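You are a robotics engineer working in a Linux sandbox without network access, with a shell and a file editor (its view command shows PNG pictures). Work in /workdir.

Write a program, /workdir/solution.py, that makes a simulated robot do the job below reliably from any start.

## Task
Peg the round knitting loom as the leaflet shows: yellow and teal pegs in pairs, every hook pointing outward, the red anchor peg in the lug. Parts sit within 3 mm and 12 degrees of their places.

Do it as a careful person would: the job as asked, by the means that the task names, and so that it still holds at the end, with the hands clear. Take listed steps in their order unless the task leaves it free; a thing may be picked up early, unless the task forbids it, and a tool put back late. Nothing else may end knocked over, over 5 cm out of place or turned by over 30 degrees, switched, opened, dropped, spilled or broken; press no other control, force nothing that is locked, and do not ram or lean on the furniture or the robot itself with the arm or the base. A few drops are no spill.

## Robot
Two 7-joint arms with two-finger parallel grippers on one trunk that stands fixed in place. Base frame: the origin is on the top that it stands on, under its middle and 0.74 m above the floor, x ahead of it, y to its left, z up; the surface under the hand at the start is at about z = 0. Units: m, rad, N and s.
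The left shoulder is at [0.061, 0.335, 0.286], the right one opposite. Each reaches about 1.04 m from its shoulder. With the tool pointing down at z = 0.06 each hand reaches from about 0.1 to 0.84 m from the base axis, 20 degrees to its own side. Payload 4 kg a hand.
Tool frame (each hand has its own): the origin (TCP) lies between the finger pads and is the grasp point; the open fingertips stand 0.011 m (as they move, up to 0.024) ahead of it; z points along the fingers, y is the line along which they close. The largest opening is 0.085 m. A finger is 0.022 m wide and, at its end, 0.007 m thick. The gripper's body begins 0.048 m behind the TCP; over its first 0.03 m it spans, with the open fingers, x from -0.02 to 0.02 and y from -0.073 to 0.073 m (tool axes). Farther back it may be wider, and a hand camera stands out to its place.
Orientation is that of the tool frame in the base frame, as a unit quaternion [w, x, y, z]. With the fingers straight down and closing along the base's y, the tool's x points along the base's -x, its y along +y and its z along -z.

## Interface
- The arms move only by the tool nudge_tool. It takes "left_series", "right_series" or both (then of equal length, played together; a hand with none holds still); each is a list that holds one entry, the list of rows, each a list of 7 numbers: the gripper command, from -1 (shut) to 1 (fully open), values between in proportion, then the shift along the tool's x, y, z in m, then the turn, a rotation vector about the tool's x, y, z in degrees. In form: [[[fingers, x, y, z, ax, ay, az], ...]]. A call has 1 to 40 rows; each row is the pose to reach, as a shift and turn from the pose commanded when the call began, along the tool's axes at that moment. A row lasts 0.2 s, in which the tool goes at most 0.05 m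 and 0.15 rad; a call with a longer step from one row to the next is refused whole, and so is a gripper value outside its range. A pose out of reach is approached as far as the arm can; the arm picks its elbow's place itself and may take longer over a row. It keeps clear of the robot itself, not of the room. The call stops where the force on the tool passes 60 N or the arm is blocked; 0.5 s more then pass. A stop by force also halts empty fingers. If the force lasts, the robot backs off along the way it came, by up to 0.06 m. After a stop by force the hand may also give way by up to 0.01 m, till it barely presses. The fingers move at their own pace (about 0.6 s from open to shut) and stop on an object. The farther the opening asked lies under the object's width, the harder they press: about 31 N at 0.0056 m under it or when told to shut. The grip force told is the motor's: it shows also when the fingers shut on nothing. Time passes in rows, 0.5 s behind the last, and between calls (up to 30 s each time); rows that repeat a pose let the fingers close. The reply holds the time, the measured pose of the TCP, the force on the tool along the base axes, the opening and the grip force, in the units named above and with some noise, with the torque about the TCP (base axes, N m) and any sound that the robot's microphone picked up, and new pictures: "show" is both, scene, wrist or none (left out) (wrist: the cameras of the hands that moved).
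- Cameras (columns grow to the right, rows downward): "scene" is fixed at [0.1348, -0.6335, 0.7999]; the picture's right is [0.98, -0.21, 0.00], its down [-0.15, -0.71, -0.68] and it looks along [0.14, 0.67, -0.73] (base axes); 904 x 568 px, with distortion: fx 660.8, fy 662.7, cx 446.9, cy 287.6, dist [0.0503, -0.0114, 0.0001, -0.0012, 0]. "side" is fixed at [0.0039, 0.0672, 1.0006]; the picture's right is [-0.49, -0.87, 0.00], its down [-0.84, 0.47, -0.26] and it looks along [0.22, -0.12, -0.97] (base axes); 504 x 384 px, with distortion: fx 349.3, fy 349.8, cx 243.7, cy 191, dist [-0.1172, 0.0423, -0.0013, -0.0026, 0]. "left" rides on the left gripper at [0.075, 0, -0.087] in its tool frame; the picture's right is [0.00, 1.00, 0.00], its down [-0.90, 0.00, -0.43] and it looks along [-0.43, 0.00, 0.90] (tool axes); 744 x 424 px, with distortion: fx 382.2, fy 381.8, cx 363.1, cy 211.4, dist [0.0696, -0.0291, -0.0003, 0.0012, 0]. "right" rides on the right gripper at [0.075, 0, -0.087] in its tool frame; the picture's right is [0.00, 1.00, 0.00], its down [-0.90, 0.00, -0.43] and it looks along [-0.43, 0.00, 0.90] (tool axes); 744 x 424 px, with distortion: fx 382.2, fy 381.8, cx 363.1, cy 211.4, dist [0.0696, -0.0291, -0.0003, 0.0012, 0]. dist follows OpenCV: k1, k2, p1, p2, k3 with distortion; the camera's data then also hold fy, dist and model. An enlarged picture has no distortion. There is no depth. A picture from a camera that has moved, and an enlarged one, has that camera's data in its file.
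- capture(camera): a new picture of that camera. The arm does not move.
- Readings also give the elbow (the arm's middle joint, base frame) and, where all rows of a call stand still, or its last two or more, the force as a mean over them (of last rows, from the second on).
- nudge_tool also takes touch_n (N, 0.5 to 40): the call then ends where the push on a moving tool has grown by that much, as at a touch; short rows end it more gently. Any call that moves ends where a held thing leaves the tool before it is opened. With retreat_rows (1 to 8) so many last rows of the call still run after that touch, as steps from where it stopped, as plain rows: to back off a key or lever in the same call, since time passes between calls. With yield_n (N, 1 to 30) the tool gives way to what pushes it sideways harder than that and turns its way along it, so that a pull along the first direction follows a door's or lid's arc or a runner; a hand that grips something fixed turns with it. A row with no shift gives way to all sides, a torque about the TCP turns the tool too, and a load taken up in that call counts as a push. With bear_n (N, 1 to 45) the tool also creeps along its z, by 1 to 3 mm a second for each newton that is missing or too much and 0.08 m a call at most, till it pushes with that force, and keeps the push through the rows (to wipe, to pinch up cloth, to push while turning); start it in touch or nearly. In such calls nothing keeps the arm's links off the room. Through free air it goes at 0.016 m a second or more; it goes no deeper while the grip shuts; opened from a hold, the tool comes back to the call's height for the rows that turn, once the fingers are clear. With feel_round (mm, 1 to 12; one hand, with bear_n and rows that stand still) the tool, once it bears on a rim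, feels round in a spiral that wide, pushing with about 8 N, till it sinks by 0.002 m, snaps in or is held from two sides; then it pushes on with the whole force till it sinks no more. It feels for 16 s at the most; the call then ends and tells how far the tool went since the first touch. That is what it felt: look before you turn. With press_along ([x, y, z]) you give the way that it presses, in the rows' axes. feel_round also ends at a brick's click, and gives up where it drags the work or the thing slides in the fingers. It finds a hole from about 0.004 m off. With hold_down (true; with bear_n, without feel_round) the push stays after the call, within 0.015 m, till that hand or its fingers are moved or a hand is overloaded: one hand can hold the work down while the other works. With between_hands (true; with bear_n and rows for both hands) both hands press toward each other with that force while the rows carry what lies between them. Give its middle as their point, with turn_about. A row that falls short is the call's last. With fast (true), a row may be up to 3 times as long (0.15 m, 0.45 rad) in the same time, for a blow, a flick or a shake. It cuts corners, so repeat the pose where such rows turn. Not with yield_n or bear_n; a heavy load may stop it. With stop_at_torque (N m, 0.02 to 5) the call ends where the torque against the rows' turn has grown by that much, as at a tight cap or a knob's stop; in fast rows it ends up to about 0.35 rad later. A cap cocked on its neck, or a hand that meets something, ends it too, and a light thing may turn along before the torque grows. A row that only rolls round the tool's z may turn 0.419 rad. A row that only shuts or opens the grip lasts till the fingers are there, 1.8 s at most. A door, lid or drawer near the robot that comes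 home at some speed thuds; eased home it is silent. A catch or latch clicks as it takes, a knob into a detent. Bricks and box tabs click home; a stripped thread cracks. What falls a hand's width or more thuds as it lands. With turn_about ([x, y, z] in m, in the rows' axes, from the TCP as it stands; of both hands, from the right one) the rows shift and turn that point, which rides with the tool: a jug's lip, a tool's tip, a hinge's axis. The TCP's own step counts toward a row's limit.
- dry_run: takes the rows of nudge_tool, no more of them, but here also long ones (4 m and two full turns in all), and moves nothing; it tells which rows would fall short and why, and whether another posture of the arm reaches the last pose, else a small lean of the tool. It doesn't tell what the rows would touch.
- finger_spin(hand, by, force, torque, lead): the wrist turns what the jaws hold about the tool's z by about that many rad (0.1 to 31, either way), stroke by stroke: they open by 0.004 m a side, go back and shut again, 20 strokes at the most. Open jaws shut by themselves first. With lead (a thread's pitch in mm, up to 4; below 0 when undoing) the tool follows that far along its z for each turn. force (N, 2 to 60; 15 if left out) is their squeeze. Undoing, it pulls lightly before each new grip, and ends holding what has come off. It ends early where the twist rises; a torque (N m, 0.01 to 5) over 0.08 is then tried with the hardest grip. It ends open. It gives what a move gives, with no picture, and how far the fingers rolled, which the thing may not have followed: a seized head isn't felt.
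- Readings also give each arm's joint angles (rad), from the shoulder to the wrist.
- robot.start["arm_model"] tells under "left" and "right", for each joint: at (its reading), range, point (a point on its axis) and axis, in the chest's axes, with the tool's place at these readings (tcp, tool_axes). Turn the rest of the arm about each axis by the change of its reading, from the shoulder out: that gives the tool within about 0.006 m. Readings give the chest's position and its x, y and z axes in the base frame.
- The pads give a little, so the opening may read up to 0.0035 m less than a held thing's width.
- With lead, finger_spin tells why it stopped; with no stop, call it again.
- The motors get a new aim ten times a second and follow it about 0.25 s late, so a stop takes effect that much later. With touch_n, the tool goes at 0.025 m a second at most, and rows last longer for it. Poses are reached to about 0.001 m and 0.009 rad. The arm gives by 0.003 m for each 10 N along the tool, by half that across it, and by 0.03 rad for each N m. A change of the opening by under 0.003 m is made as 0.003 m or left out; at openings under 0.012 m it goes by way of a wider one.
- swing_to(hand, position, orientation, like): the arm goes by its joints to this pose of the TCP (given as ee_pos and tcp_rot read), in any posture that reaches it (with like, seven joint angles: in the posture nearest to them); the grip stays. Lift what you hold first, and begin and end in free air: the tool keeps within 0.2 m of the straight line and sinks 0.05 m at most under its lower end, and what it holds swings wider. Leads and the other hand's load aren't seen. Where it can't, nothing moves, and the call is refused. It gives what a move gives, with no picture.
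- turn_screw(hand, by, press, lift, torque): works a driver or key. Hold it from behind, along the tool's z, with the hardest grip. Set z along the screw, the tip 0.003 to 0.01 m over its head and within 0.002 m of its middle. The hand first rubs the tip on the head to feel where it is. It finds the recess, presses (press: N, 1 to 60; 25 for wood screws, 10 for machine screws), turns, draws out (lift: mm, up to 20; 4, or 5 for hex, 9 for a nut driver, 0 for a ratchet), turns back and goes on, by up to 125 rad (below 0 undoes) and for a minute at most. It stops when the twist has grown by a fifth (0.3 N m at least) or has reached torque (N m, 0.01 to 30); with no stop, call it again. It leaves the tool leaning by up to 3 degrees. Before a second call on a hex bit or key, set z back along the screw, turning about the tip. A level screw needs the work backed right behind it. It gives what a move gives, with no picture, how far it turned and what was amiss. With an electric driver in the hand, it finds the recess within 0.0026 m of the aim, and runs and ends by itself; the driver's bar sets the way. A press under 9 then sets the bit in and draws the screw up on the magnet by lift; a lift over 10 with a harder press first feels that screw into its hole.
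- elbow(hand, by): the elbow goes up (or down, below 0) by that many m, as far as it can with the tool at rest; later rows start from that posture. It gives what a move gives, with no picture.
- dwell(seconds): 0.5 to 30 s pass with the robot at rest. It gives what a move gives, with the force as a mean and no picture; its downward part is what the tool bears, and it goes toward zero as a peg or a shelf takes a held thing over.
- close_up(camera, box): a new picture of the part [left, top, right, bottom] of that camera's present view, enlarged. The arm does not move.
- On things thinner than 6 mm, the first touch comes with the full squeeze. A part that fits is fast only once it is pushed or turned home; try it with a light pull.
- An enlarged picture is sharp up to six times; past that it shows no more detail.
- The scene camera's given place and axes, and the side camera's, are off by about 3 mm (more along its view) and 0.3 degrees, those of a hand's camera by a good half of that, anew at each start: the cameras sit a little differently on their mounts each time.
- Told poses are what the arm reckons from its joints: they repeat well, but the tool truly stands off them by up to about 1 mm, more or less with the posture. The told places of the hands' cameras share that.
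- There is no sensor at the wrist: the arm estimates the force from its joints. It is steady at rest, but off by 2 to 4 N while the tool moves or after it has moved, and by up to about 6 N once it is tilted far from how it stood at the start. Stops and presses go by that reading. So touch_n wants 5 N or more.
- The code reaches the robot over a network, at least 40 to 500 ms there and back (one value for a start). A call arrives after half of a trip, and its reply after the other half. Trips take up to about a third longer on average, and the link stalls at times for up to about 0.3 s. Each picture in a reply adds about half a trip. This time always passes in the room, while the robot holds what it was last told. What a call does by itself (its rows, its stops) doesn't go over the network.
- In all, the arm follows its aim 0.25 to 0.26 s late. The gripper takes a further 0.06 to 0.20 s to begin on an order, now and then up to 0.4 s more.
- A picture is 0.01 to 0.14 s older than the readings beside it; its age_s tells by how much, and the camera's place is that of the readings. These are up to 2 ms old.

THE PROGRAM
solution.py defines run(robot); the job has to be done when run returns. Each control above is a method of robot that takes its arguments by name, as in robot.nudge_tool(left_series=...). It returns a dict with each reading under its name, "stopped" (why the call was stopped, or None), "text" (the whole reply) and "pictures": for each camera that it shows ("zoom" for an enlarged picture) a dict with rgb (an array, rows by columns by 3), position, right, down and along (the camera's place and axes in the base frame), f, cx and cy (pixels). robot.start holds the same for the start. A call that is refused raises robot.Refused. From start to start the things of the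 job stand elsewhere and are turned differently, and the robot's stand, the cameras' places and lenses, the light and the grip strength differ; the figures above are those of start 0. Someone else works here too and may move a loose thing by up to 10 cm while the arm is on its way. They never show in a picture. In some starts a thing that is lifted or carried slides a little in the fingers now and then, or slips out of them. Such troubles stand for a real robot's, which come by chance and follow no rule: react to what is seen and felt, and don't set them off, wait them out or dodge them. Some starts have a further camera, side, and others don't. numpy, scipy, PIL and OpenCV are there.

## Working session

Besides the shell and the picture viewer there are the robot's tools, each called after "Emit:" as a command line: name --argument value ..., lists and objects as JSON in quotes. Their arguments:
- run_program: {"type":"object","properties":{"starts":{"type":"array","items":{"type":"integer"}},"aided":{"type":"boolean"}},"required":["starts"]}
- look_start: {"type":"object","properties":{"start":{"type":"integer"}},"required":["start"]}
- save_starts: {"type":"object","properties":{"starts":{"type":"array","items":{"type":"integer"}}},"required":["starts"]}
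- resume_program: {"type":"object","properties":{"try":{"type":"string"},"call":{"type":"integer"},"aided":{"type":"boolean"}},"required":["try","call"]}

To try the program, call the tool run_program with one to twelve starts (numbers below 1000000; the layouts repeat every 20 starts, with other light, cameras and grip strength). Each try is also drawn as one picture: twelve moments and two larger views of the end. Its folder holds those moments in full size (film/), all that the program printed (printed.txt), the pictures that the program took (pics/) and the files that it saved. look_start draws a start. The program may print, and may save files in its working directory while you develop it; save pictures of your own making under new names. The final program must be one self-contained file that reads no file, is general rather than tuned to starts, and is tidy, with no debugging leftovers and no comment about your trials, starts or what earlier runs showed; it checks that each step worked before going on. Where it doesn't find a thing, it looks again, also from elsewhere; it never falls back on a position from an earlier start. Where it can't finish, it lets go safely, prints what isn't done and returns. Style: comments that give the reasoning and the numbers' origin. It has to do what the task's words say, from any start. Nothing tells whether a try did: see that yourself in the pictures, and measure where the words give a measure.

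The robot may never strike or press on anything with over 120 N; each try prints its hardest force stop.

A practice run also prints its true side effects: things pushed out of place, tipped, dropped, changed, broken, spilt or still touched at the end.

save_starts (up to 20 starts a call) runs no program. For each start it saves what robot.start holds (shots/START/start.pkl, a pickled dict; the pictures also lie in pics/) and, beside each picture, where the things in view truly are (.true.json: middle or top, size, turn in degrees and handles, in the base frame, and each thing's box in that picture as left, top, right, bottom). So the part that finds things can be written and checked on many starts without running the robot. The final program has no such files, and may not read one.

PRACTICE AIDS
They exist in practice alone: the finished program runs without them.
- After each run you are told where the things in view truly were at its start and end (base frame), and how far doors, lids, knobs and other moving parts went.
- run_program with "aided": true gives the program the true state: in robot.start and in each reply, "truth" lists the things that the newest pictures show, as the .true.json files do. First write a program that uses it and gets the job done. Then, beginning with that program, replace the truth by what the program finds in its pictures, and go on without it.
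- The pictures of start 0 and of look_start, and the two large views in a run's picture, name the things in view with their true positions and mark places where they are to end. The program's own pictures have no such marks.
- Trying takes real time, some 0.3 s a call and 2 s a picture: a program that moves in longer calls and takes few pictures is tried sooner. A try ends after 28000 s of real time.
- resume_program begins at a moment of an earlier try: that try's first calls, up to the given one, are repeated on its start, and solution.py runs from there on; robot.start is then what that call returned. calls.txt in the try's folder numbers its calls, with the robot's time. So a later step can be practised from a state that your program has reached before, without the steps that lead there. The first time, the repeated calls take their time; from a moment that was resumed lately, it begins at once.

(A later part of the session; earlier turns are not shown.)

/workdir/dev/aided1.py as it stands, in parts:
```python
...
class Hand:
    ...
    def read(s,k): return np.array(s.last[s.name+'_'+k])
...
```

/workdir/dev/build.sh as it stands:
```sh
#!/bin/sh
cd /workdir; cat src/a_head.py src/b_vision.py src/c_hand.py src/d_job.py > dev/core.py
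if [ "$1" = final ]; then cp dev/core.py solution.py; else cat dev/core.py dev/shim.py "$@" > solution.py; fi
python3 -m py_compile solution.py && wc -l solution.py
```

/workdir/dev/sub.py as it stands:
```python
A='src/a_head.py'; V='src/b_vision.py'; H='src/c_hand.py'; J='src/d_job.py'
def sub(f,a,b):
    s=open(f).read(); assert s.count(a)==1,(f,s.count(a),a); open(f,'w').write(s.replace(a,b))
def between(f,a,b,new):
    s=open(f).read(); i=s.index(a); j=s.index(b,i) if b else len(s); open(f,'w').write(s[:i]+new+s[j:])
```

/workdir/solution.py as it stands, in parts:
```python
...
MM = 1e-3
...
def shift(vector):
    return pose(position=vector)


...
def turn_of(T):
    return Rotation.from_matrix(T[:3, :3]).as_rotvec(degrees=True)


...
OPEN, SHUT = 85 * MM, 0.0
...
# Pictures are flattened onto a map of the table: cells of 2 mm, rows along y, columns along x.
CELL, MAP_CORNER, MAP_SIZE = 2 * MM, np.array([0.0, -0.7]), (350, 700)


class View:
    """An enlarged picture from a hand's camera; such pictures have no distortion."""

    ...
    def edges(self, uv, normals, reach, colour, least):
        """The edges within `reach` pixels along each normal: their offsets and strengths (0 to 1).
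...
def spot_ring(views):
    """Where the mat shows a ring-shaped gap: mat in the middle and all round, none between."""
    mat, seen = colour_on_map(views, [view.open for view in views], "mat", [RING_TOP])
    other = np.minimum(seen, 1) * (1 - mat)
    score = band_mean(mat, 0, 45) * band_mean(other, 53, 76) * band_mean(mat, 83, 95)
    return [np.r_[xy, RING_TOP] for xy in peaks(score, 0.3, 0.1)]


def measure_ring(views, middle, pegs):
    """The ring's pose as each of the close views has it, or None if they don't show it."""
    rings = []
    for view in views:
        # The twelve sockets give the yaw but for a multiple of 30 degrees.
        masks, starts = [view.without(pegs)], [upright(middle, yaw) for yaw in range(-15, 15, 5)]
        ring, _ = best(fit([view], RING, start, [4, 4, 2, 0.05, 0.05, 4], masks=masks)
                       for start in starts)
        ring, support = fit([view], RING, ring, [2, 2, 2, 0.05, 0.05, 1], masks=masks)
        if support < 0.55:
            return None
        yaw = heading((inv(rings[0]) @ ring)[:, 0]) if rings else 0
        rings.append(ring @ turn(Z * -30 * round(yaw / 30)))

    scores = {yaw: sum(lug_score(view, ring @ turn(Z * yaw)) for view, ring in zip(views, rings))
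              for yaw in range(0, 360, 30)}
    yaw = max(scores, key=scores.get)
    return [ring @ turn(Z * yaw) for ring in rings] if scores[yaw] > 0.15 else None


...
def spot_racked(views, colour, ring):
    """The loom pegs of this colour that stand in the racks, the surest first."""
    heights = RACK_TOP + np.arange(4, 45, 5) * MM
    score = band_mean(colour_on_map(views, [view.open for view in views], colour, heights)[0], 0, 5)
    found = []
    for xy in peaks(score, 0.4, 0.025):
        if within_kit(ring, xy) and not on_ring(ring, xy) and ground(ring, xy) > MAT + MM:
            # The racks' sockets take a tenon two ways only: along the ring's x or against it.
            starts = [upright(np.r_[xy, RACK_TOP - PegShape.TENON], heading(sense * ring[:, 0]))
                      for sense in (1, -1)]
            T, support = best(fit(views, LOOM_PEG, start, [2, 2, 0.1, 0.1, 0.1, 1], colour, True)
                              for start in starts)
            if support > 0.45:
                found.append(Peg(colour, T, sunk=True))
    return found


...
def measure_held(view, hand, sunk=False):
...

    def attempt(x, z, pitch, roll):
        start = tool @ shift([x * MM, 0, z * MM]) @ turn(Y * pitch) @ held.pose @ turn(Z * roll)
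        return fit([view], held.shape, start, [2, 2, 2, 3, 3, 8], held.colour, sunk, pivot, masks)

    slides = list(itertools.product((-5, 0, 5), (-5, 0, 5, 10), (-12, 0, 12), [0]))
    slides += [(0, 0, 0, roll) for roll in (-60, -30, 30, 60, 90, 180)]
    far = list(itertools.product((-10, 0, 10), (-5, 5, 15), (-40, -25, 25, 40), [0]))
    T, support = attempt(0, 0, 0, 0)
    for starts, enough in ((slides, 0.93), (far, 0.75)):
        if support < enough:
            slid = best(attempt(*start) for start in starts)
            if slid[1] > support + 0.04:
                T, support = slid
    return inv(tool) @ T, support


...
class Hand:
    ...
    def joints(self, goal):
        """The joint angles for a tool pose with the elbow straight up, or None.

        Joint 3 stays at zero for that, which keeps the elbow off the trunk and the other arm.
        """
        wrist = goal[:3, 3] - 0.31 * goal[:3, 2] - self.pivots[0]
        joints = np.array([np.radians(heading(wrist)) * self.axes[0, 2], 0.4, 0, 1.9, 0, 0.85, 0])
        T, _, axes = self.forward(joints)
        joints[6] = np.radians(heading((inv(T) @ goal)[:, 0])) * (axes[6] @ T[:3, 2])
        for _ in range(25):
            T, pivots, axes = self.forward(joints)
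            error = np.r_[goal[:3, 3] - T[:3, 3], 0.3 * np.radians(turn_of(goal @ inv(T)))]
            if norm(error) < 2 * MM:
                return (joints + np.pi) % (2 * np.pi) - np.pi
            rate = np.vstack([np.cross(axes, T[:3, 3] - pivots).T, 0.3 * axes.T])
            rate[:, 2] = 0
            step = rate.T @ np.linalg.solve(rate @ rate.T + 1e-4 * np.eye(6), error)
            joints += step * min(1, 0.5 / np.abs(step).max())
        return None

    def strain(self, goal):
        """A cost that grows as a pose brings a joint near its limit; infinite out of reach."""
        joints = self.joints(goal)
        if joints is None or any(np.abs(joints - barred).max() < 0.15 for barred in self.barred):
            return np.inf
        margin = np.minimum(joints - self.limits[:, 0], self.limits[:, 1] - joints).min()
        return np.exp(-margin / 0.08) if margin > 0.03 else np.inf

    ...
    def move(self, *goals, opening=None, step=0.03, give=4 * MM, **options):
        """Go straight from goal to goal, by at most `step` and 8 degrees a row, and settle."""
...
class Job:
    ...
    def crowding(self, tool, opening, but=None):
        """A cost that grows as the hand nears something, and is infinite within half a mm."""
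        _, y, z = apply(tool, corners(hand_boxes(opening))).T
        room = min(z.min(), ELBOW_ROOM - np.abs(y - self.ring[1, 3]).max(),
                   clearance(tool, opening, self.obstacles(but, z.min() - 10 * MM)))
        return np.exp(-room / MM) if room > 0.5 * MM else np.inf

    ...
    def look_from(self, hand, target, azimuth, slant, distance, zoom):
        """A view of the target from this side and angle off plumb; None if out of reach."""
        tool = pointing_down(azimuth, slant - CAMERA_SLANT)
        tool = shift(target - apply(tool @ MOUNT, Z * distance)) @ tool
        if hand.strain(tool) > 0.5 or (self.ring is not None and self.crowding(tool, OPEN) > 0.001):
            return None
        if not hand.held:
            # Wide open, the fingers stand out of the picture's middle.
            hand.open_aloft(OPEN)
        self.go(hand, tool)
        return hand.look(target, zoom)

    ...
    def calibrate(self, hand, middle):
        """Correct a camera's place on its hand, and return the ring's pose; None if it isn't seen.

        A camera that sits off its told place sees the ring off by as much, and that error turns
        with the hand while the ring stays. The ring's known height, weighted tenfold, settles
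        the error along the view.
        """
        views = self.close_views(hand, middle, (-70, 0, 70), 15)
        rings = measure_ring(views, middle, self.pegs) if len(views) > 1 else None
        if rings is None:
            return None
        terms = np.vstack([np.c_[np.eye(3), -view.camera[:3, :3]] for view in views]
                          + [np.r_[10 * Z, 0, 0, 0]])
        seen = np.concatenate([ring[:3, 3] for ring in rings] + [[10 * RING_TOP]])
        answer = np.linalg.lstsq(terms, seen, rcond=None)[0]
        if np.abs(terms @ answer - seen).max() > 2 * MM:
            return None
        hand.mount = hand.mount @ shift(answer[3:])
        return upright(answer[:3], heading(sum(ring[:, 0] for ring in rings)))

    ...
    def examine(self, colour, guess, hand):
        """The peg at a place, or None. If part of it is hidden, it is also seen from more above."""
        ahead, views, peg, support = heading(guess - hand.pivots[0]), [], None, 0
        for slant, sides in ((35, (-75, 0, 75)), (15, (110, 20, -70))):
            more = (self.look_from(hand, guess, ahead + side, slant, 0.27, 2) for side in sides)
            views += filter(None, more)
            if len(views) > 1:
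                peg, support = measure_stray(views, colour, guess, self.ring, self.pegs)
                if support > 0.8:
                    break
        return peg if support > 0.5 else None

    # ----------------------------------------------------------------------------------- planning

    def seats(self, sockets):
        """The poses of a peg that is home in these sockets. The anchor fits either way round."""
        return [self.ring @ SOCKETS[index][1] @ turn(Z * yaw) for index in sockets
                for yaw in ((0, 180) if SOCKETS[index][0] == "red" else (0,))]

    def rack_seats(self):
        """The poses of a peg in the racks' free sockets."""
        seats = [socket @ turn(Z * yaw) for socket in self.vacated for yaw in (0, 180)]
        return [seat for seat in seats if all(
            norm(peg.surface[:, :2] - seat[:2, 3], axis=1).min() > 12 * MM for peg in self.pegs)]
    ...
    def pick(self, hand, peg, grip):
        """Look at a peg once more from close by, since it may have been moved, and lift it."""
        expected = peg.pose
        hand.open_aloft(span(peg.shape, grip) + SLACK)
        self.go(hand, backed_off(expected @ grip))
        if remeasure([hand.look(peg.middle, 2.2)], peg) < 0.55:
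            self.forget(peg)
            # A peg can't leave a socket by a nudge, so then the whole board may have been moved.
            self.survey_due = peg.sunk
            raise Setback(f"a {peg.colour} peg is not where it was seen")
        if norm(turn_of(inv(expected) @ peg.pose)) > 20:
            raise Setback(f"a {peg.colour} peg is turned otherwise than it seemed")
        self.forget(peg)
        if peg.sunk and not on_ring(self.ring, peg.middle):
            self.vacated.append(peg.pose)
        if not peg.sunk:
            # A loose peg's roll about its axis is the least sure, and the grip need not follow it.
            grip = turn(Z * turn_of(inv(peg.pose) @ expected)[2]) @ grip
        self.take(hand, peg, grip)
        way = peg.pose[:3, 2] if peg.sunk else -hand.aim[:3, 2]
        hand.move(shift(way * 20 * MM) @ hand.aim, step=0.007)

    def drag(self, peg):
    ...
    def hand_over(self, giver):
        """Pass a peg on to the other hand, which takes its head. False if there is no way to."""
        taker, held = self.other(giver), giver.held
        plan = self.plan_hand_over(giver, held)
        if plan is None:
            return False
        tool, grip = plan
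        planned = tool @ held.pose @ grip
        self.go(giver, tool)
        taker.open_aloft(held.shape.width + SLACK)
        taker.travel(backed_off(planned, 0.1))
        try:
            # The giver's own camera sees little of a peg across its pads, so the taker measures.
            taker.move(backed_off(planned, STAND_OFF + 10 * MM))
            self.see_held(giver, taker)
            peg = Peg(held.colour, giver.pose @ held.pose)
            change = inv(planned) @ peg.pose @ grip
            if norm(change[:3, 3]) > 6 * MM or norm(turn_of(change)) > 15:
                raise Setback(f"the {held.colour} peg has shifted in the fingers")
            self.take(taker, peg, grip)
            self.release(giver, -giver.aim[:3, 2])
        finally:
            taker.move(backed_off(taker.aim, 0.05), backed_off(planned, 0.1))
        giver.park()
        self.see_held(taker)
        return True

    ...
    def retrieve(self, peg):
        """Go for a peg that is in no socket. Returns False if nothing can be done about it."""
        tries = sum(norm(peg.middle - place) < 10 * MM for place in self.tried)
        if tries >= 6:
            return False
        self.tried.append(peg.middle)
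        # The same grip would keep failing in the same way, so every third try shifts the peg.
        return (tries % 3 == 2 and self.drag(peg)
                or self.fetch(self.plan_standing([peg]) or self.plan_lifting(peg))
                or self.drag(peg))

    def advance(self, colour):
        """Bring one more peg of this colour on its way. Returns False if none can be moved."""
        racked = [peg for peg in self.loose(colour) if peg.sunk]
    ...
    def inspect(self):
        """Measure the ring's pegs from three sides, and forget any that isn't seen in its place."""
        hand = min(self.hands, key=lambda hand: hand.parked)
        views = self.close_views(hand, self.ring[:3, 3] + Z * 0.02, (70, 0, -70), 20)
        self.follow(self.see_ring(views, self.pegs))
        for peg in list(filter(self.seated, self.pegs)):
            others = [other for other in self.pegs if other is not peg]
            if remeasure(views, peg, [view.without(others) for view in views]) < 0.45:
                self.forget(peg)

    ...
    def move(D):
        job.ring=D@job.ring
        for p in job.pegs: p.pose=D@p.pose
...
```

Emit:
run_program --starts '[42,43,35]' --aided true

```text
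start 42: the program ran to its end; ended at 723 s after 425 calls; force stops 0; side effects: none; picture: runs/026_start42/film.png
truly, at the start (base frame, m): loom peg middle [0.24, -0.25, 0.042], turned -90.0 degrees; loom peg middle [0.24, 0.145, 0.042], turned -90.0 degrees; loom peg middle [0.31, 0.145, 0.042], turned -90.0 degrees; loom peg middle [0.31, -0.205, 0.042], turned -90.0 degrees; loom peg middle [0.31, 0.235, 0.042], turned -90.0 degrees; loom peg middle [0.31, -0.25, 0.042], turned -90.0 degrees; loom peg middle [0.24, 0.19, 0.042], turned -90.0 degrees; loom peg middle [0.24, -0.205, 0.042], turned -90.0 degrees; loom peg middle [0.31, -0.295, 0.042], turned -90.0 degrees; loom peg middle [0.24, 0.235, 0.042], turned -90.0 degrees; loom peg middle [0.24, -0.295, 0.042], turned -90.0 degrees; loom peg middle [0.31, 0.19, 0.042], turned -90.0 degrees; anchor peg middle [0.44, -0.003, 0.03], turned 174.0 degrees; knitting loom leaflet middle [0.635, -0.03, 0.133], turned -90.0 degrees; loom ring middle [0.298, -0.03, 0.02], turned -90.0 degrees; loom project board middle [0.357, -0.03, 0.014], turned -90.0 degrees
truly, at the end (base frame, m): loom peg middle [0.248, -0.047, 0.046], turned -75.0 degrees; loom peg middle [0.376, -0.047, 0.046], turned 75.0 degrees; loom peg middle [0.359, 0.017, 0.046], turned 135.0 degrees; loom peg middle [0.248, -0.013, 0.046], turned -104.0 degrees; loom peg middle [0.329, 0.034, 0.046], turned 165.0 degrees; loom peg middle [0.265, -0.077, 0.046], turned -46.0 degrees; loom peg middle [0.376, -0.013, 0.046], turned 105.0 degrees; loom peg middle [0.329, -0.094, 0.046], turned 15.0 degrees; loom peg middle [0.359, -0.077, 0.046], turned 45.0 degrees; loom peg middle [0.295, 0.034, 0.046], turned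 -165.0 degrees; loom peg middle [0.295, -0.094, 0.046], turned -15.0 degrees; loom peg middle [0.265, 0.017, 0.046], turned -135.0 degrees; anchor peg middle [0.22, -0.03, 0.038], turned -90.0 degrees; red jumper middle [0.183, -0.699, 0.028], its own corners (two of the hem, then the upper outer ends) [[0.192, -0.606, 0.005], [0.236, -0.811, 0.002], [0.173, -0.72, 0.001], [0.161, -0.707, 0.001]], the middle of its top edge [0.255, -0.723, 0.002], 15% lying open
Setback: a yellow peg is not where it was seen
Setback: a red peg is not where it was seen
Done: all 13 pegs are seen in their sockets.

start 43: the program ran to its end; ended at 860 s after 480 calls; force stops 0; side effects: none; picture: runs/026_start43/film.png
truly, at the start (base frame, m): loom peg middle [0.24, -0.25, 0.042], turned -90.0 degrees; loom peg middle [0.24, 0.145, 0.042], turned -90.0 degrees; loom peg middle [0.31, 0.145, 0.042], turned -90.0 degrees; loom peg middle [0.31, -0.205, 0.042], turned -90.0 degrees; loom peg middle [0.31, 0.235, 0.042], turned -90.0 degrees; loom peg middle [0.31, -0.25, 0.042], turned -90.0 degrees; loom peg middle [0.24, 0.19, 0.042], turned -90.0 degrees; loom peg middle [0.24, -0.205, 0.042], turned -90.0 degrees; loom peg middle [0.31, -0.295, 0.042], turned -90.0 degrees; loom peg middle [0.24, 0.235, 0.042], turned -90.0 degrees; loom peg middle [0.24, -0.295, 0.042], turned -90.0 degrees; loom peg middle [0.31, 0.19, 0.042], turned -90.0 degrees; anchor peg middle [0.426, -0.047, 0.03], turned -133.0 degrees; knitting loom leaflet middle [0.635, -0.03, 0.133], turned -90.0 degrees; loom project board middle [0.357, -0.03, 0.014], turned -90.0 degrees; loom ring middle [0.298, -0.03, 0.02], turned -90.0 degrees
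truly, at the end (base frame, m): loom peg middle [0.248, -0.047, 0.046], turned -75.0 degrees; loom peg middle [0.376, -0.047, 0.046], turned 75.0 degrees; loom peg middle [0.359, 0.017, 0.046], turned 135.0 degrees; loom peg middle [0.329, -0.094, 0.046], turned 15.0 degrees; loom peg middle [0.329, 0.034, 0.046], turned 165.0 degrees; loom peg middle [0.359, -0.077, 0.046], turned 45.0 degrees; loom peg middle [0.248, -0.013, 0.046], turned -105.0 degrees; loom peg middle [0.265, 0.017, 0.046], turned -135.0 degrees; loom peg middle [0.265, -0.076, 0.046], turned -45.0 degrees; loom peg middle [0.295, 0.034, 0.046], turned -165.0 degrees; loom peg middle [0.295, -0.094, 0.046], turned -15.0 degrees; loom peg middle [0.376, -0.013, 0.046], turned 105.0 degrees; anchor peg middle [0.22, -0.03, 0.038], turned -90.0 degrees; red jumper middle [0.183, -0.699, 0.028], its own corners (two of the hem, then the upper outer ends) [[0.192, -0.606, 0.005], [0.236, -0.811, 0.002], [0.173, -0.72, 0.001], [0.161, -0.707, 0.001]], the middle of its top edge [0.255, -0.723, 0.002], 15% lying open
Setback: a yellow peg is not where it was seen
Setback: stopped in row 5 (left hand): the held thing left the tool; the comman
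Setback: a teal peg is not where it was seen
Done: all 13 pegs are seen in their sockets.

start 35: the program ran to its end; ended at 1014 s after 499 calls; force stops 0; side effects: none; picture: runs/026_start35/film.png
truly, at the start (base frame, m): loom peg middle [0.24, -0.3, 0.042], turned -90.0 degrees; loom peg middle [0.24, 0.095, 0.042], turned -90.0 degrees; loom peg middle [0.31, 0.095, 0.042], turned -90.0 degrees; loom peg middle [0.31, -0.255, 0.042], turned -90.0 degrees; loom peg middle [0.31, 0.185, 0.042], turned -90.0 degrees; loom peg middle [0.31, -0.3, 0.042], turned -90.0 degrees; loom peg middle [0.24, 0.14, 0.042], turned -90.0 degrees; loom peg middle [0.24, -0.255, 0.042], turned -90.0 degrees; loom peg middle [0.31, -0.345, 0.042], turned -90.0 degrees; loom peg middle [0.24, 0.185, 0.042], turned -90.0 degrees; loom peg middle [0.24, -0.345, 0.042], turned -90.0 degrees; loom peg middle [0.31, 0.14, 0.042], turned -90.0 degrees; anchor peg middle [0.421, -0.237, 0.03], turned -152.0 degrees; knitting loom leaflet middle [0.635, -0.08, 0.133], turned -90.0 degrees; loom project board middle [0.357, -0.08, 0.014], turned -90.0 degrees; loom ring middle [0.298, -0.08, 0.02], turned -90.0 degrees
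truly, at the end (base frame, m): loom peg middle [0.248, -0.097, 0.046], turned -75.0 degrees; loom peg middle [0.295, -0.016, 0.046], turned -164.0 degrees; loom peg middle [0.248, -0.063, 0.046], turned -104.0 degrees; loom peg middle [0.376, -0.062, 0.046], turned 105.0 degrees; loom peg middle [0.329, -0.016, 0.046], turned 165.0 degrees; loom peg middle [0.359, -0.127, 0.046], turned 45.0 degrees; loom peg middle [0.359, -0.033, 0.046], turned 135.0 degrees; loom peg middle [0.329, -0.144, 0.046], turned 15.0 degrees; loom peg middle [0.265, -0.127, 0.046], turned -46.0 degrees; loom peg middle [0.376, -0.097, 0.046], turned 75.0 degrees; loom peg middle [0.295, -0.144, 0.046], turned -15.0 degrees; loom peg middle [0.265, -0.033, 0.046], turned -135.0 degrees; anchor peg middle [0.22, -0.08, 0.038], turned 90.0 degrees; red jumper middle [0.183, -0.749, 0.028], its own corners (two of the hem, then the upper outer ends) [[0.192, -0.656, 0.005], [0.236, -0.861, 0.002], [0.173, -0.77, 0.001], [0.161, -0.757, 0.001]], the middle of its top edge [0.255, -0.773, 0.002], 15% lying open
Setback: a yellow peg is not where it was seen
Setback: stopped in row 8 (left hand): the held thing left the tool; the comman
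Setback: a teal peg is not where it was seen
Done: all 13 pegs are seen in their sockets.
```

```bash
cd /workdir && cat > /tmp/e3.py <<'E'
exec(open('/workdir/dev/sub.py').read())
sub(V,'''CELL, MAP_CORNER, MAP_SIZE = 2 * MM, np.array([0.0, -0.7]), (350, 700)
''','''CELL, MAP_CORNER, MAP_SIZE = 2 * MM, np.array([0.0, -0.7]), (350, 700)
# The share of a shape's outline that has to lie on edges. A part in plain view has 0.8 and more,
# while chance edges give up to 0.4. Less will do for a peg that stands among others.
PLAIN, SEEN, GLIMPSED = 0.8, 0.55, 0.45
''')
for f in (V,J):
    s=open(f).read()
    s=s.replace('support < 0.55','support < SEEN').replace('peg) < 0.55','peg) < SEEN').replace('support > 0.45','support > GLIMPSED').replace('views]) < 0.45','views]) < GLIMPSED').replace('support > 0.8','support > PLAIN')
    open(f,'w').write(s)
sub(J,'return peg if support > 0.5 else None','return peg if support > (SEEN + GLIMPSED) / 2 else None')
sub(J,'''    # ----------------------------------------------------------------------------------- planning
''','''    # ----------------------------------------------------------------------------------- planning
    # Plans are compared by a cost without a unit. A joint close to its limit, or a finger within
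    # a millimetre of something, costs about 0.5; mere likings are weighted to stay under that.
''')
sub(J,'''        if hand.strain(tool) > 0.5 or (self.ring is not None and self.crowding(tool, OPEN) > 0.001):
            return None
''','''        # A view isn't worth a risk: it needs 0.055 rad to each joint's limit and 7 mm of room.
        if hand.strain(tool) > 0.5 or (self.ring is not None and self.crowding(tool, OPEN) > 0.001):
            return None
''')
sub(J,'''        if np.abs(terms @ answer - seen).max() > 2 * MM:
''','''        # The arm's readings are good to 1 mm, so views that differ by more saw something else.
        if np.abs(terms @ answer - seen).max() > 2 * MM:
''')
sub(J,'''        hand.move(shift(way * 20 * MM) @ hand.aim, step=0.007)
''','''        # A tenon is 14 mm long, and has to come out straight.
        hand.move(shift(way * 20 * MM) @ hand.aim, step=0.007)
''')
sub(J,'''            if norm(change[:3, 3]) > 6 * MM or norm(turn_of(change)) > 15:
''','''            # After a bigger change the room between the two hands has to be worked out anew.
            if norm(change[:3, 3]) > 6 * MM or norm(turn_of(change)) > 15:
''')
sub(J,'''        tries = sum(norm(peg.middle - place) < 10 * MM for place in self.tried)
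        if tries >= 6:
            return False
        self.tried.append(peg.middle)
        # The same grip would keep failing in the same way, so every third try shifts the peg.
''','''        # The same grip would keep failing in the same way, so every third try shifts the peg.
        # After two such rounds at one place there is nothing new left to try.
        tries = sum(norm(peg.middle - place) < 10 * MM for place in self.tried)
        if tries >= 6:
            return False
        self.tried.append(peg.middle)
''')
sub(H,'''        wrist = goal[:3, 3] - 0.31 * goal[:3, 2] - self.pivots[0]
''','''        # The search starts with the arm bent toward the wrist, which lies 0.31 m behind the TCP.
        wrist = goal[:3, 3] - 0.31 * goal[:3, 2] - self.pivots[0]
''')
sub(V,'''    T, support = attempt(0, 0, 0, 0)
    for starts, enough''','''    T, support = attempt(0, 0, 0, 0)
    # A small slide still fits most of the outline, so only a near perfect fit rules one out.
    for starts, enough''')
sub(V,'''    """Where the mat shows a ring-shaped gap: mat in the middle and all round, none between."""
''','''    """Where the mat shows a gap between the ring's two radii, with mat inside it and all round."""
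''')
E
python3 /tmp/e3.py; awk 'length>100{print FILENAME":"FNR": "$0}' src/*.py; grep -n "0\.55\|0\.45" src/*.py; grep -n -i "trial\|start [0-9]\|run \|earlier\|debug\|print(" src/*.py; dev/build.sh final; cp solution.py dev/final_v1.py
```

```text
src/b_vision.py:7:PLAIN, SEEN, GLIMPSED = 0.8, 0.55, 0.45
src/b_vision.py:268:    score = band_mean(patch, 0, 5) * (band_mean(patch, 0, 30) < 0.55)
src/b_vision.py:296:                         for end in (-0.45, 0.45))
src/d_job.py:635:                print("While lifting the hand:", setback)
src/d_job.py:661:                print("Setback:", setback)
src/d_job.py:672:                print("While clearing the hands:", setback)
src/d_job.py:674:        print(f"Not done: {', '.join(undone)} not set." if undone
1625 solution.py
```

Emit:
run_program --starts '[100,101,102,103,104,105,106,107,108,109]'

```text
start 100: the program ran to its end; ended at 499 s after 314 calls; force stops 0; side effects: none; picture: runs/027_start100/film.png
truly, at the start (base frame, m): loom peg middle [0.24, -0.25, 0.042], turned -90.0 degrees; loom peg middle [0.24, 0.145, 0.042], turned -90.0 degrees; loom peg middle [0.31, 0.145, 0.042], turned -90.0 degrees; loom peg middle [0.31, -0.205, 0.042], turned -90.0 degrees; loom peg middle [0.31, 0.235, 0.042], turned -90.0 degrees; loom peg middle [0.31, -0.25, 0.042], turned -90.0 degrees; loom peg middle [0.24, 0.19, 0.042], turned -90.0 degrees; loom peg middle [0.24, -0.205, 0.042], turned -90.0 degrees; loom peg middle [0.31, -0.295, 0.042], turned -90.0 degrees; loom peg middle [0.24, 0.235, 0.042], turned -90.0 degrees; loom peg middle [0.24, -0.295, 0.042], turned -90.0 degrees; loom peg middle [0.31, 0.19, 0.042], turned -90.0 degrees; anchor peg middle [0.443, -0.259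, 0.03], turned 86.0 degrees; loom ring middle [0.298, -0.03, 0.02], turned -90.0 degrees; loom project board middle [0.357, -0.03, 0.014], turned -90.0 degrees; knitting loom leaflet middle [0.635, -0.03, 0.133], turned -90.0 degrees
truly, at the end (base frame, m): loom peg middle [0.248, -0.047, 0.046], turned -75.0 degrees; loom peg middle [0.329, 0.034, 0.046], turned 166.0 degrees; loom peg middle [0.376, -0.013, 0.046], turned 105.0 degrees; loom peg middle [0.329, -0.094, 0.046], turned 15.0 degrees; loom peg middle [0.295, 0.034, 0.046], turned -164.0 degrees; loom peg middle [0.265, -0.077, 0.046], turned -45.0 degrees; loom peg middle [0.359, 0.017, 0.046], turned 135.0 degrees; loom peg middle [0.295, -0.094, 0.046], turned -16.0 degrees; loom peg middle [0.359, -0.077, 0.046], turned 45.0 degrees; loom peg middle [0.376, -0.047, 0.046], turned 75.0 degrees; loom peg middle [0.248, -0.013, 0.046], turned -104.0 degrees; loom peg middle [0.265, 0.017, 0.046], turned -135.0 degrees; anchor peg middle [0.22, -0.03, 0.038], turned 91.0 degrees; red jumper middle [0.183, -0.699, 0.028], its own corners (two of the hem, then the upper outer ends) [[0.192, -0.606, 0.005], [0.236, -0.811, 0.002], [0.173, -0.72, 0.001], [0.161, -0.707, 0.001]], the middle of its top edge [0.255, -0.723, 0.002], 15% lying open
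Done: all 13 pegs are seen in their sockets.

start 101: the program ran to its end; ended at 473 s after 313 calls; force stops 0; side effects: none; picture: runs/027_start101/film.png
truly, at the start (base frame, m): loom peg middle [0.24, -0.35, 0.042], turned -90.0 degrees; loom peg middle [0.24, 0.045, 0.042], turned -90.0 degrees; loom peg middle [0.31, 0.045, 0.042], turned -90.0 degrees; loom peg middle [0.31, -0.305, 0.042], turned -90.0 degrees; loom peg middle [0.31, 0.135, 0.042], turned -90.0 degrees; loom peg middle [0.31, -0.35, 0.042], turned -90.0 degrees; loom peg middle [0.24, 0.09, 0.042], turned -90.0 degrees; loom peg middle [0.24, -0.305, 0.042], turned -90.0 degrees; loom peg middle [0.31, -0.395, 0.042], turned -90.0 degrees; loom peg middle [0.24, 0.135, 0.042], turned -90.0 degrees; loom peg middle [0.24, -0.395, 0.042], turned -90.0 degrees; loom peg middle [0.31, 0.09, 0.042], turned -90.0 degrees; anchor peg middle [0.41, -0.321, 0.03], turned 7.0 degrees; knitting loom leaflet middle [0.635, -0.13, 0.133], turned -90.0 degrees; loom project board middle [0.357, -0.13, 0.014], turned -90.0 degrees; loom ring middle [0.298, -0.13, 0.02], turned -90.0 degrees
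truly, at the end (base frame, m): loom peg middle [0.359, -0.177, 0.046], turned 45.0 degrees; loom peg middle [0.376, -0.147, 0.046], turned 75.0 degrees; loom peg middle [0.265, -0.083, 0.046], turned -135.0 degrees; loom peg middle [0.295, -0.194, 0.046], turned -15.0 degrees; loom peg middle [0.329, -0.066, 0.046], turned 166.0 degrees; loom peg middle [0.265, -0.177, 0.046], turned -45.0 degrees; loom peg middle [0.376, -0.113, 0.046], turned 105.0 degrees; loom peg middle [0.248, -0.113, 0.046], turned -103.0 degrees; loom peg middle [0.248, -0.147, 0.046], turned -75.0 degrees; loom peg middle [0.295, -0.066, 0.046], turned -164.0 degrees; loom peg middle [0.329, -0.194, 0.046], turned 15.0 degrees; loom peg middle [0.359, -0.083, 0.046], turned 135.0 degrees; anchor peg middle [0.22, -0.13, 0.038], turned -91.0 degrees; red jumper middle [0.183, -0.799, 0.028], its own corners (two of the hem, then the upper outer ends) [[0.192, -0.706, 0.005], [0.235, -0.911, 0.002], [0.172, -0.82, 0.001], [0.16, -0.807, 0.001]], the middle of its top edge [0.255, -0.824, 0.002], 15% lying open
Done: all 13 pegs are seen in their sockets.

start 102: the program ran to its end; ended at 493 s after 314 calls; force stops 0; side effects: none; picture: runs/027_start102/film.png
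truly, at the start (base frame, m): loom peg middle [0.24, -0.25, 0.042], turned -90.0 degrees; loom peg middle [0.24, 0.145, 0.042], turned -90.0 degrees; loom peg middle [0.31, 0.145, 0.042], turned -90.0 degrees; loom peg middle [0.31, -0.205, 0.042], turned -90.0 degrees; loom peg middle [0.31, 0.235, 0.042], turned -90.0 degrees; loom peg middle [0.31, -0.25, 0.042], turned -90.0 degrees; loom peg middle [0.24, 0.19, 0.042], turned -90.0 degrees; loom peg middle [0.24, -0.205, 0.042], turned -90.0 degrees; loom peg middle [0.31, -0.295, 0.042], turned -90.0 degrees; loom peg middle [0.24, 0.235, 0.042], turned -90.0 degrees; loom peg middle [0.24, -0.295, 0.042], turned -90.0 degrees; loom peg middle [0.31, 0.19, 0.042], turned -90.0 degrees; anchor peg middle [0.44, -0.003, 0.03], turned 174.0 degrees; knitting loom leaflet middle [0.635, -0.03, 0.133], turned -90.0 degrees; loom project board middle [0.357, -0.03, 0.014], turned -90.0 degrees; loom ring middle [0.298, -0.03, 0.02], turned -90.0 degrees
truly, at the end (base frame, m): loom peg middle [0.248, -0.047, 0.046], turned -75.0 degrees; loom peg middle [0.329, 0.034, 0.046], turned 165.0 degrees; loom peg middle [0.376, -0.012, 0.046], turned 105.0 degrees; loom peg middle [0.329, -0.094, 0.046], turned 15.0 degrees; loom peg middle [0.295, 0.034, 0.046], turned -163.0 degrees; loom peg middle [0.265, -0.077, 0.046], turned -45.0 degrees; loom peg middle [0.265, 0.017, 0.046], turned -135.0 degrees; loom peg middle [0.248, -0.013, 0.046], turned -104.0 degrees; loom peg middle [0.359, -0.076, 0.046], turned 45.0 degrees; loom peg middle [0.376, -0.047, 0.046], turned 75.0 degrees; loom peg middle [0.295, -0.094, 0.046], turned -15.0 degrees; loom peg middle [0.359, 0.017, 0.046], turned 135.0 degrees;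 anchor peg middle [0.22, -0.03, 0.038], turned 90.0 degrees; red jumper middle [0.183, -0.699, 0.028], its own corners (two of the hem, then the upper outer ends) [[0.192, -0.606, 0.005], [0.236, -0.811, 0.002], [0.173, -0.72, 0.001], [0.161, -0.707, 0.001]], the middle of its top edge [0.255, -0.723, 0.002], 15% lying open
Done: all 13 pegs are seen in their sockets.

start 103: the program ran to its end; ended at 472 s after 314 calls; force stops 0; side effects: none; picture: runs/027_start103/film.png
truly, at the start (base frame, m): loom peg middle [0.24, -0.25, 0.042], turned -90.0 degrees; loom peg middle [0.24, 0.145, 0.042], turned -90.0 degrees; loom peg middle [0.31, 0.145, 0.042], turned -90.0 degrees; loom peg middle [0.31, -0.205, 0.042], turned -90.0 degrees; loom peg middle [0.31, 0.235, 0.042], turned -90.0 degrees; loom peg middle [0.31, -0.25, 0.042], turned -90.0 degrees; loom peg middle [0.24, 0.19, 0.042], turned -90.0 degrees; loom peg middle [0.24, -0.205, 0.042], turned -90.0 degrees; loom peg middle [0.31, -0.295, 0.042], turned -90.0 degrees; loom peg middle [0.24, 0.235, 0.042], turned -90.0 degrees; loom peg middle [0.24, -0.295, 0.042], turned -90.0 degrees; loom peg middle [0.31, 0.19, 0.042], turned -90.0 degrees; anchor peg middle [0.426, -0.047, 0.03], turned -133.0 degrees; knitting loom leaflet middle [0.635, -0.03, 0.133], turned -90.0 degrees; loom project board middle [0.357, -0.03, 0.014], turned -90.0 degrees; loom ring middle [0.298, -0.03, 0.02], turned -90.0 degrees
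truly, at the end (base frame, m): loom peg middle [0.359, -0.077, 0.046], turned 45.0 degrees; loom peg middle [0.295, 0.034, 0.046], turned -165.0 degrees; loom peg middle [0.376, -0.013, 0.046], turned 105.0 degrees; loom peg middle [0.248, -0.013, 0.046], turned -105.0 degrees; loom peg middle [0.329, 0.034, 0.046], turned 165.0 degrees; loom peg middle [0.265, -0.077, 0.046], turned -46.0 degrees; loom peg middle [0.265, 0.017, 0.046], turned -135.0 degrees; loom peg middle [0.329, -0.094, 0.046], turned 15.0 degrees; loom peg middle [0.248, -0.047, 0.046], turned -75.0 degrees; loom peg middle [0.376, -0.047, 0.046], turned 75.0 degrees; loom peg middle [0.295, -0.094, 0.046], turned -15.0 degrees; loom peg middle [0.359, 0.017, 0.046], turned 135.0 degrees; anchor peg middle [0.22, -0.03, 0.038], turned -90.0 degrees; red jumper middle [0.183, -0.699, 0.028], its own corners (two of the hem, then the upper outer ends) [[0.192, -0.606, 0.005], [0.235, -0.811, 0.002], [0.172, -0.72, 0.001], [0.16, -0.707, 0.001]], the middle of its top edge [0.255, -0.724, 0.002], 15% lying open
Done: all 13 pegs are seen in their sockets.

start 104: the program ran to its end; ended at 572 s after 314 calls; force stops 0; side effects: none; picture: runs/027_start104/film.png
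truly, at the start (base frame, m): loom peg middle [0.24, -0.3, 0.042], turned -90.0 degrees; loom peg middle [0.24, 0.095, 0.042], turned -90.0 degrees; loom peg middle [0.31, 0.095, 0.042], turned -90.0 degrees; loom peg middle [0.31, -0.255, 0.042], turned -90.0 degrees; loom peg middle [0.31, 0.185, 0.042], turned -90.0 degrees; loom peg middle [0.31, -0.3, 0.042], turned -90.0 degrees; loom peg middle [0.24, 0.14, 0.042], turned -90.0 degrees; loom peg middle [0.24, -0.255, 0.042], turned -90.0 degrees; loom peg middle [0.31, -0.345, 0.042], turned -90.0 degrees; loom peg middle [0.24, 0.185, 0.042], turned -90.0 degrees; loom peg middle [0.24, -0.345, 0.042], turned -90.0 degrees; loom peg middle [0.31, 0.14, 0.042], turned -90.0 degrees; anchor peg middle [0.356, -0.31, 0.03], turned 8.0 degrees; knitting loom leaflet middle [0.635, -0.08, 0.133], turned -90.0 degrees; loom project board middle [0.357, -0.08, 0.014], turned -90.0 degrees; loom ring middle [0.298, -0.08, 0.02], turned -90.0 degrees
truly, at the end (base frame, m): loom peg middle [0.248, -0.097, 0.046], turned -75.0 degrees; loom peg middle [0.295, -0.016, 0.046], turned -164.0 degrees; loom peg middle [0.265, -0.033, 0.046], turned -134.0 degrees; loom peg middle [0.248, -0.063, 0.046], turned -104.0 degrees; loom peg middle [0.329, -0.016, 0.046], turned 166.0 degrees; loom peg middle [0.265, -0.127, 0.046], turned -45.0 degrees; loom peg middle [0.376, -0.063, 0.046], turned 105.0 degrees; loom peg middle [0.329, -0.144, 0.046], turned 16.0 degrees; loom peg middle [0.359, -0.127, 0.046], turned 44.0 degrees; loom peg middle [0.376, -0.097, 0.046], turned 75.0 degrees; loom peg middle [0.295, -0.144, 0.046], turned -16.0 degrees; loom peg middle [0.359, -0.033, 0.046], turned 135.0 degrees;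 anchor peg middle [0.22, -0.08, 0.038], turned 91.0 degrees; red jumper middle [0.183, -0.749, 0.028], its own corners (two of the hem, then the upper outer ends) [[0.192, -0.656, 0.005], [0.236, -0.861, 0.002], [0.173, -0.77, 0.001], [0.161, -0.757, 0.001]], the middle of its top edge [0.255, -0.773, 0.002], 15% lying open
Done: all 13 pegs are seen in their sockets.

start 105: the program ran to its end; ended at 477 s after 313 calls; force stops 0; side effects: none; picture: runs/027_start105/film.png
truly, at the start (base frame, m): loom peg middle [0.24, -0.25, 0.042], turned -90.0 degrees; loom peg middle [0.24, 0.145, 0.042], turned -90.0 degrees; loom peg middle [0.31, 0.145, 0.042], turned -90.0 degrees; loom peg middle [0.31, -0.205, 0.042], turned -90.0 degrees; loom peg middle [0.31, 0.235, 0.042], turned -90.0 degrees; loom peg middle [0.31, -0.25, 0.042], turned -90.0 degrees; loom peg middle [0.24, 0.19, 0.042], turned -90.0 degrees; loom peg middle [0.24, -0.205, 0.042], turned -90.0 degrees; loom peg middle [0.31, -0.295, 0.042], turned -90.0 degrees; loom peg middle [0.24, 0.235, 0.042], turned -90.0 degrees; loom peg middle [0.24, -0.295, 0.042], turned -90.0 degrees; loom peg middle [0.31, 0.19, 0.042], turned -90.0 degrees; anchor peg middle [0.363, -0.141, 0.03], turned -97.0 degrees; knitting loom leaflet middle [0.635, -0.03, 0.133], turned -90.0 degrees; loom project board middle [0.357, -0.03, 0.014], turned -90.0 degrees; loom ring middle [0.298, -0.03, 0.02], turned -90.0 degrees
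truly, at the end (base frame, m): loom peg middle [0.265, -0.077, 0.046], turned -46.0 degrees; loom peg middle [0.329, 0.034, 0.046], turned 166.0 degrees; loom peg middle [0.359, 0.017, 0.046], turned 135.0 degrees; loom peg middle [0.248, -0.013, 0.046], turned -104.0 degrees; loom peg middle [0.295, 0.034, 0.046], turned -164.0 degrees; loom peg middle [0.248, -0.047, 0.046], turned -75.0 degrees; loom peg middle [0.376, -0.013, 0.046], turned 104.0 degrees; loom peg middle [0.329, -0.094, 0.046], turned 17.0 degrees; loom peg middle [0.359, -0.077, 0.046], turned 45.0 degrees; loom peg middle [0.376, -0.047, 0.046], turned 75.0 degrees; loom peg middle [0.295, -0.094, 0.046], turned -16.0 degrees; loom peg middle [0.265, 0.017, 0.046], turned -135.0 degrees; anchor peg middle [0.22, -0.03, 0.038], turned -91.0 degrees; red jumper middle [0.183, -0.699, 0.028], its own corners (two of the hem, then the upper outer ends) [[0.192, -0.606, 0.005], [0.236, -0.811, 0.002], [0.173, -0.72, 0.001], [0.161, -0.707, 0.001]], the middle of its top edge [0.255, -0.723, 0.002], 15% lying open
Done: all 13 pegs are seen in their sockets.

start 106: the program ran to its end; ended at 619 s after 332 calls; force stops 0; side effects: none; picture: runs/027_start106/film.png
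truly, at the start (base frame, m): loom peg middle [0.19, -0.15, 0.042], turned -90.0 degrees; loom peg middle [0.19, 0.245, 0.042], turned -90.0 degrees; loom peg middle [0.26, 0.245, 0.042], turned -90.0 degrees; loom peg middle [0.26, -0.105, 0.042], turned -90.0 degrees; loom peg middle [0.26, 0.335, 0.042], turned -90.0 degrees; loom peg middle [0.26, -0.15, 0.042], turned -90.0 degrees; loom peg middle [0.19, 0.29, 0.042], turned -90.0 degrees; loom peg middle [0.19, -0.105, 0.042], turned -90.0 degrees; loom peg middle [0.26, -0.195, 0.042], turned -90.0 degrees; loom peg middle [0.19, 0.335, 0.042], turned -90.0 degrees; loom peg middle [0.19, -0.195, 0.042], turned -90.0 degrees; loom peg middle [0.26, 0.29, 0.042], turned -90.0 degrees; anchor peg middle [0.353, -0.077, 0.03], turned 84.0 degrees; knitting loom leaflet middle [0.585, 0.07, 0.133], turned -90.0 degrees; loom project board middle [0.307, 0.07, 0.014], turned -90.0 degrees; loom ring middle [0.248, 0.07, 0.02], turned -90.0 degrees
truly, at the end (base frame, m): loom peg middle [0.326, 0.053, 0.046], turned 75.0 degrees; loom peg middle [0.279, 0.134, 0.046], turned 165.0 degrees; loom peg middle [0.198, 0.087, 0.046], turned -104.0 degrees; loom peg middle [0.279, 0.006, 0.046], turned 15.0 degrees; loom peg middle [0.245, 0.134, 0.046], turned -165.0 degrees; loom peg middle [0.309, 0.023, 0.046], turned 45.0 degrees; loom peg middle [0.215, 0.117, 0.046], turned -135.0 degrees; loom peg middle [0.326, 0.087, 0.046], turned 105.0 degrees; loom peg middle [0.215, 0.023, 0.046], turned -45.0 degrees; loom peg middle [0.198, 0.053, 0.046], turned -75.0 degrees; loom peg middle [0.245, 0.006, 0.046], turned -16.0 degrees; loom peg middle [0.309, 0.117, 0.046], turned 135.0 degrees; anchor peg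 middle [0.17, 0.07, 0.038], turned -92.0 degrees; red jumper middle [0.133, -0.599, 0.028], its own corners (two of the hem, then the upper outer ends) [[0.142, -0.506, 0.005], [0.185, -0.711, 0.002], [0.122, -0.62, 0.001], [0.11, -0.607, 0.001]], the middle of its top edge [0.205, -0.624, 0.002], 15% lying open
Done: all 13 pegs are seen in their sockets.

start 107: the program ran to its end; ended at 464 s after 314 calls; force stops 0; side effects: none; picture: runs/027_start107/film.png
truly, at the start (base frame, m): loom peg middle [0.19, -0.15, 0.042], turned -90.0 degrees; loom peg middle [0.19, 0.245, 0.042], turned -90.0 degrees; loom peg middle [0.26, 0.245, 0.042], turned -90.0 degrees; loom peg middle [0.26, -0.105, 0.042], turned -90.0 degrees; loom peg middle [0.26, 0.335, 0.042], turned -90.0 degrees; loom peg middle [0.26, -0.15, 0.042], turned -90.0 degrees; loom peg middle [0.19, 0.29, 0.042], turned -90.0 degrees; loom peg middle [0.19, -0.105, 0.042], turned -90.0 degrees; loom peg middle [0.26, -0.195, 0.042], turned -90.0 degrees; loom peg middle [0.19, 0.335, 0.042], turned -90.0 degrees; loom peg middle [0.19, -0.195, 0.042], turned -90.0 degrees; loom peg middle [0.26, 0.29, 0.042], turned -90.0 degrees; anchor peg middle [0.295, -0.09, 0.03], turned -41.0 degrees; knitting loom leaflet middle [0.585, 0.07, 0.133], turned -90.0 degrees; loom ring middle [0.248, 0.07, 0.02], turned -90.0 degrees; loom project board middle [0.307, 0.07, 0.014], turned -90.0 degrees
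truly, at the end (base frame, m): loom peg middle [0.215, 0.023, 0.046], turned -46.0 degrees; loom peg middle [0.245, 0.134, 0.046], turned -163.0 degrees; loom peg middle [0.198, 0.087, 0.046], turned -105.0 degrees; loom peg middle [0.326, 0.087, 0.046], turned 105.0 degrees; loom peg middle [0.279, 0.134, 0.046], turned 165.0 degrees; loom peg middle [0.309, 0.023, 0.046], turned 45.0 degrees; loom peg middle [0.309, 0.117, 0.046], turned 135.0 degrees; loom peg middle [0.279, 0.006, 0.046], turned 15.0 degrees; loom peg middle [0.326, 0.053, 0.046], turned 75.0 degrees; loom peg middle [0.198, 0.053, 0.046], turned -75.0 degrees; loom peg middle [0.245, 0.006, 0.046], turned -17.0 degrees; loom peg middle [0.215, 0.117, 0.046], turned -135.0 degrees; anchor peg middle [0.17, 0.07, 0.038], turned 91.0 degrees; red jumper middle [0.133, -0.599, 0.028], its own corners (two of the hem, then the upper outer ends) [[0.142, -0.506, 0.005], [0.186, -0.711, 0.002], [0.123, -0.62, 0.001], [0.111, -0.607, 0.001]], the middle of its top edge [0.205, -0.624, 0.002], 15% lying open
Done: all 13 pegs are seen in their sockets.

start 108: the program ran to its end; ended at 579 s after 345 calls; force stops 0; side effects: none; picture: runs/027_start108/film.png
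truly, at the start (base frame, m): loom peg middle [0.24, -0.35, 0.042], turned -90.0 degrees; loom peg middle [0.24, 0.045, 0.042], turned -90.0 degrees; loom peg middle [0.31, 0.045, 0.042], turned -90.0 degrees; loom peg middle [0.31, -0.305, 0.042], turned -90.0 degrees; loom peg middle [0.31, 0.135, 0.042], turned -90.0 degrees; loom peg middle [0.31, -0.35, 0.042], turned -90.0 degrees; loom peg middle [0.24, 0.09, 0.042], turned -90.0 degrees; loom peg middle [0.24, -0.305, 0.042], turned -90.0 degrees; loom peg middle [0.31, -0.395, 0.042], turned -90.0 degrees; loom peg middle [0.24, 0.135, 0.042], turned -90.0 degrees; loom peg middle [0.24, -0.395, 0.042], turned -90.0 degrees; loom peg middle [0.31, 0.09, 0.042], turned -90.0 degrees; anchor peg middle [0.475, -0.33, 0.03], turned 1.0 degrees; knitting loom leaflet middle [0.635, -0.13, 0.133], turned -90.0 degrees; loom project board middle [0.357, -0.13, 0.014], turned -90.0 degrees; loom ring middle [0.298, -0.13, 0.02], turned -90.0 degrees
truly, at the end (base frame, m): loom peg middle [0.329, -0.066, 0.046], turned 165.0 degrees; loom peg middle [0.248, -0.147, 0.046], turned -75.0 degrees; loom peg middle [0.265, -0.083, 0.046], turned -135.0 degrees; loom peg middle [0.248, -0.113, 0.046], turned -104.0 degrees; loom peg middle [0.376, -0.147, 0.046], turned 75.0 degrees; loom peg middle [0.265, -0.177, 0.046], turned -46.0 degrees; loom peg middle [0.376, -0.113, 0.046], turned 105.0 degrees; loom peg middle [0.329, -0.194, 0.046], turned 15.0 degrees; loom peg middle [0.359, -0.176, 0.046], turned 45.0 degrees; loom peg middle [0.295, -0.066, 0.046], turned -164.0 degrees; loom peg middle [0.295, -0.194, 0.046], turned -15.0 degrees; loom peg middle [0.359, -0.083, 0.046], turned 135.0 degrees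; anchor peg middle [0.22, -0.13, 0.038], turned 90.0 degrees; red jumper middle [0.183, -0.799, 0.028], its own corners (two of the hem, then the upper outer ends) [[0.192, -0.706, 0.005], [0.236, -0.911, 0.002], [0.173, -0.82, 0.001], [0.161, -0.807, 0.001]], the middle of its top edge [0.255, -0.823, 0.002], 15% lying open
Setback: stopped in row 10 (right hand): the held thing left the tool; the commanded pose is now the measured one
Done: all 13 pegs are seen in their sockets.

start 109: the program ran to its end; ended at 487 s after 313 calls; force stops 0; side effects: none; picture: runs/027_start109/film.png
truly, at the start (base frame, m): loom peg middle [0.24, -0.2, 0.042], turned -90.0 degrees; loom peg middle [0.24, 0.195, 0.042], turned -90.0 degrees; loom peg middle [0.31, 0.195, 0.042], turned -90.0 degrees; loom peg middle [0.31, -0.155, 0.042], turned -90.0 degrees; loom peg middle [0.31, 0.285, 0.042], turned -90.0 degrees; loom peg middle [0.31, -0.2, 0.042], turned -90.0 degrees; loom peg middle [0.24, 0.24, 0.042], turned -90.0 degrees; loom peg middle [0.24, -0.155, 0.042], turned -90.0 degrees; loom peg middle [0.31, -0.245, 0.042], turned -90.0 degrees; loom peg middle [0.24, 0.285, 0.042], turned -90.0 degrees; loom peg middle [0.24, -0.245, 0.042], turned -90.0 degrees; loom peg middle [0.31, 0.24, 0.042], turned -90.0 degrees; anchor peg middle [0.367, -0.091, 0.03], turned 61.0 degrees; knitting loom leaflet middle [0.635, 0.02, 0.133], turned -90.0 degrees; loom project board middle [0.357, 0.02, 0.014], turned -90.0 degrees; loom ring middle [0.298, 0.02, 0.02], turned -90.0 degrees
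truly, at the end (base frame, m): loom peg middle [0.376, 0.003, 0.046], turned 75.0 degrees; loom peg middle [0.248, 0.003, 0.046], turned -74.0 degrees; loom peg middle [0.248, 0.037, 0.046], turned -105.0 degrees; loom peg middle [0.376, 0.037, 0.046], turned 105.0 degrees; loom peg middle [0.295, 0.084, 0.046], turned -165.0 degrees; loom peg middle [0.265, -0.027, 0.046], turned -45.0 degrees; loom peg middle [0.359, 0.067, 0.046], turned 136.0 degrees; loom peg middle [0.295, -0.044, 0.046], turned -15.0 degrees; loom peg middle [0.359, -0.027, 0.046], turned 45.0 degrees; loom peg middle [0.329, 0.084, 0.046], turned 165.0 degrees; loom peg middle [0.329, -0.044, 0.046], turned 15.0 degrees; loom peg middle [0.265, 0.067, 0.046], turned -135.0 degrees; anchor peg middle [0.22, 0.02, 0.038], turned 90.0 degrees; red jumper middle [0.183, -0.649, 0.028], its own corners (two of the hem, then the upper outer ends) [[0.192, -0.556, 0.005], [0.235, -0.761, 0.002], [0.172, -0.67, 0.001], [0.16, -0.657, 0.001]], the middle of its top edge [0.255, -0.674, 0.002], 15% lying open
Done: all 13 pegs are seen in their sockets.
```

```bash
cd /workdir && cat > dev/ends.py <<'E'
import sys,glob,cv2,numpy as np
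tiles=[]
for d in sys.argv[1:]:
    fs=sorted(glob.glob(d+'/pics/*_zoom.png'),key=lambda f:int(f.split('/')[-1].split('_')[0]))
    im=cv2.imread(fs[-2]); im=cv2.resize(im,(480,int(480*im.shape[0]/im.shape[1])))
    cv2.putText(im,d.split('/')[-1],(5,18),0,0.6,(255,255,255),2); tiles.append(im)
h=min(t.shape[0] for t in tiles); tiles=[t[:h] for t in tiles]
while len(tiles)%4: tiles.append(np.zeros_like(tiles[0]))
cv2.imwrite('/tmp/ends.png',np.vstack([np.hstack(tiles[i:i+4]) for i in range(0,len(tiles),4)]))
E
ls runs/027_start100/pics | tail -8; python3 dev/ends.py runs/027_start10?
```

```text
346_zoom.json
346_zoom.png
350_zoom.json
350_zoom.png
353_zoom.json
353_zoom.png
355_zoom.json
355_zoom.png
```

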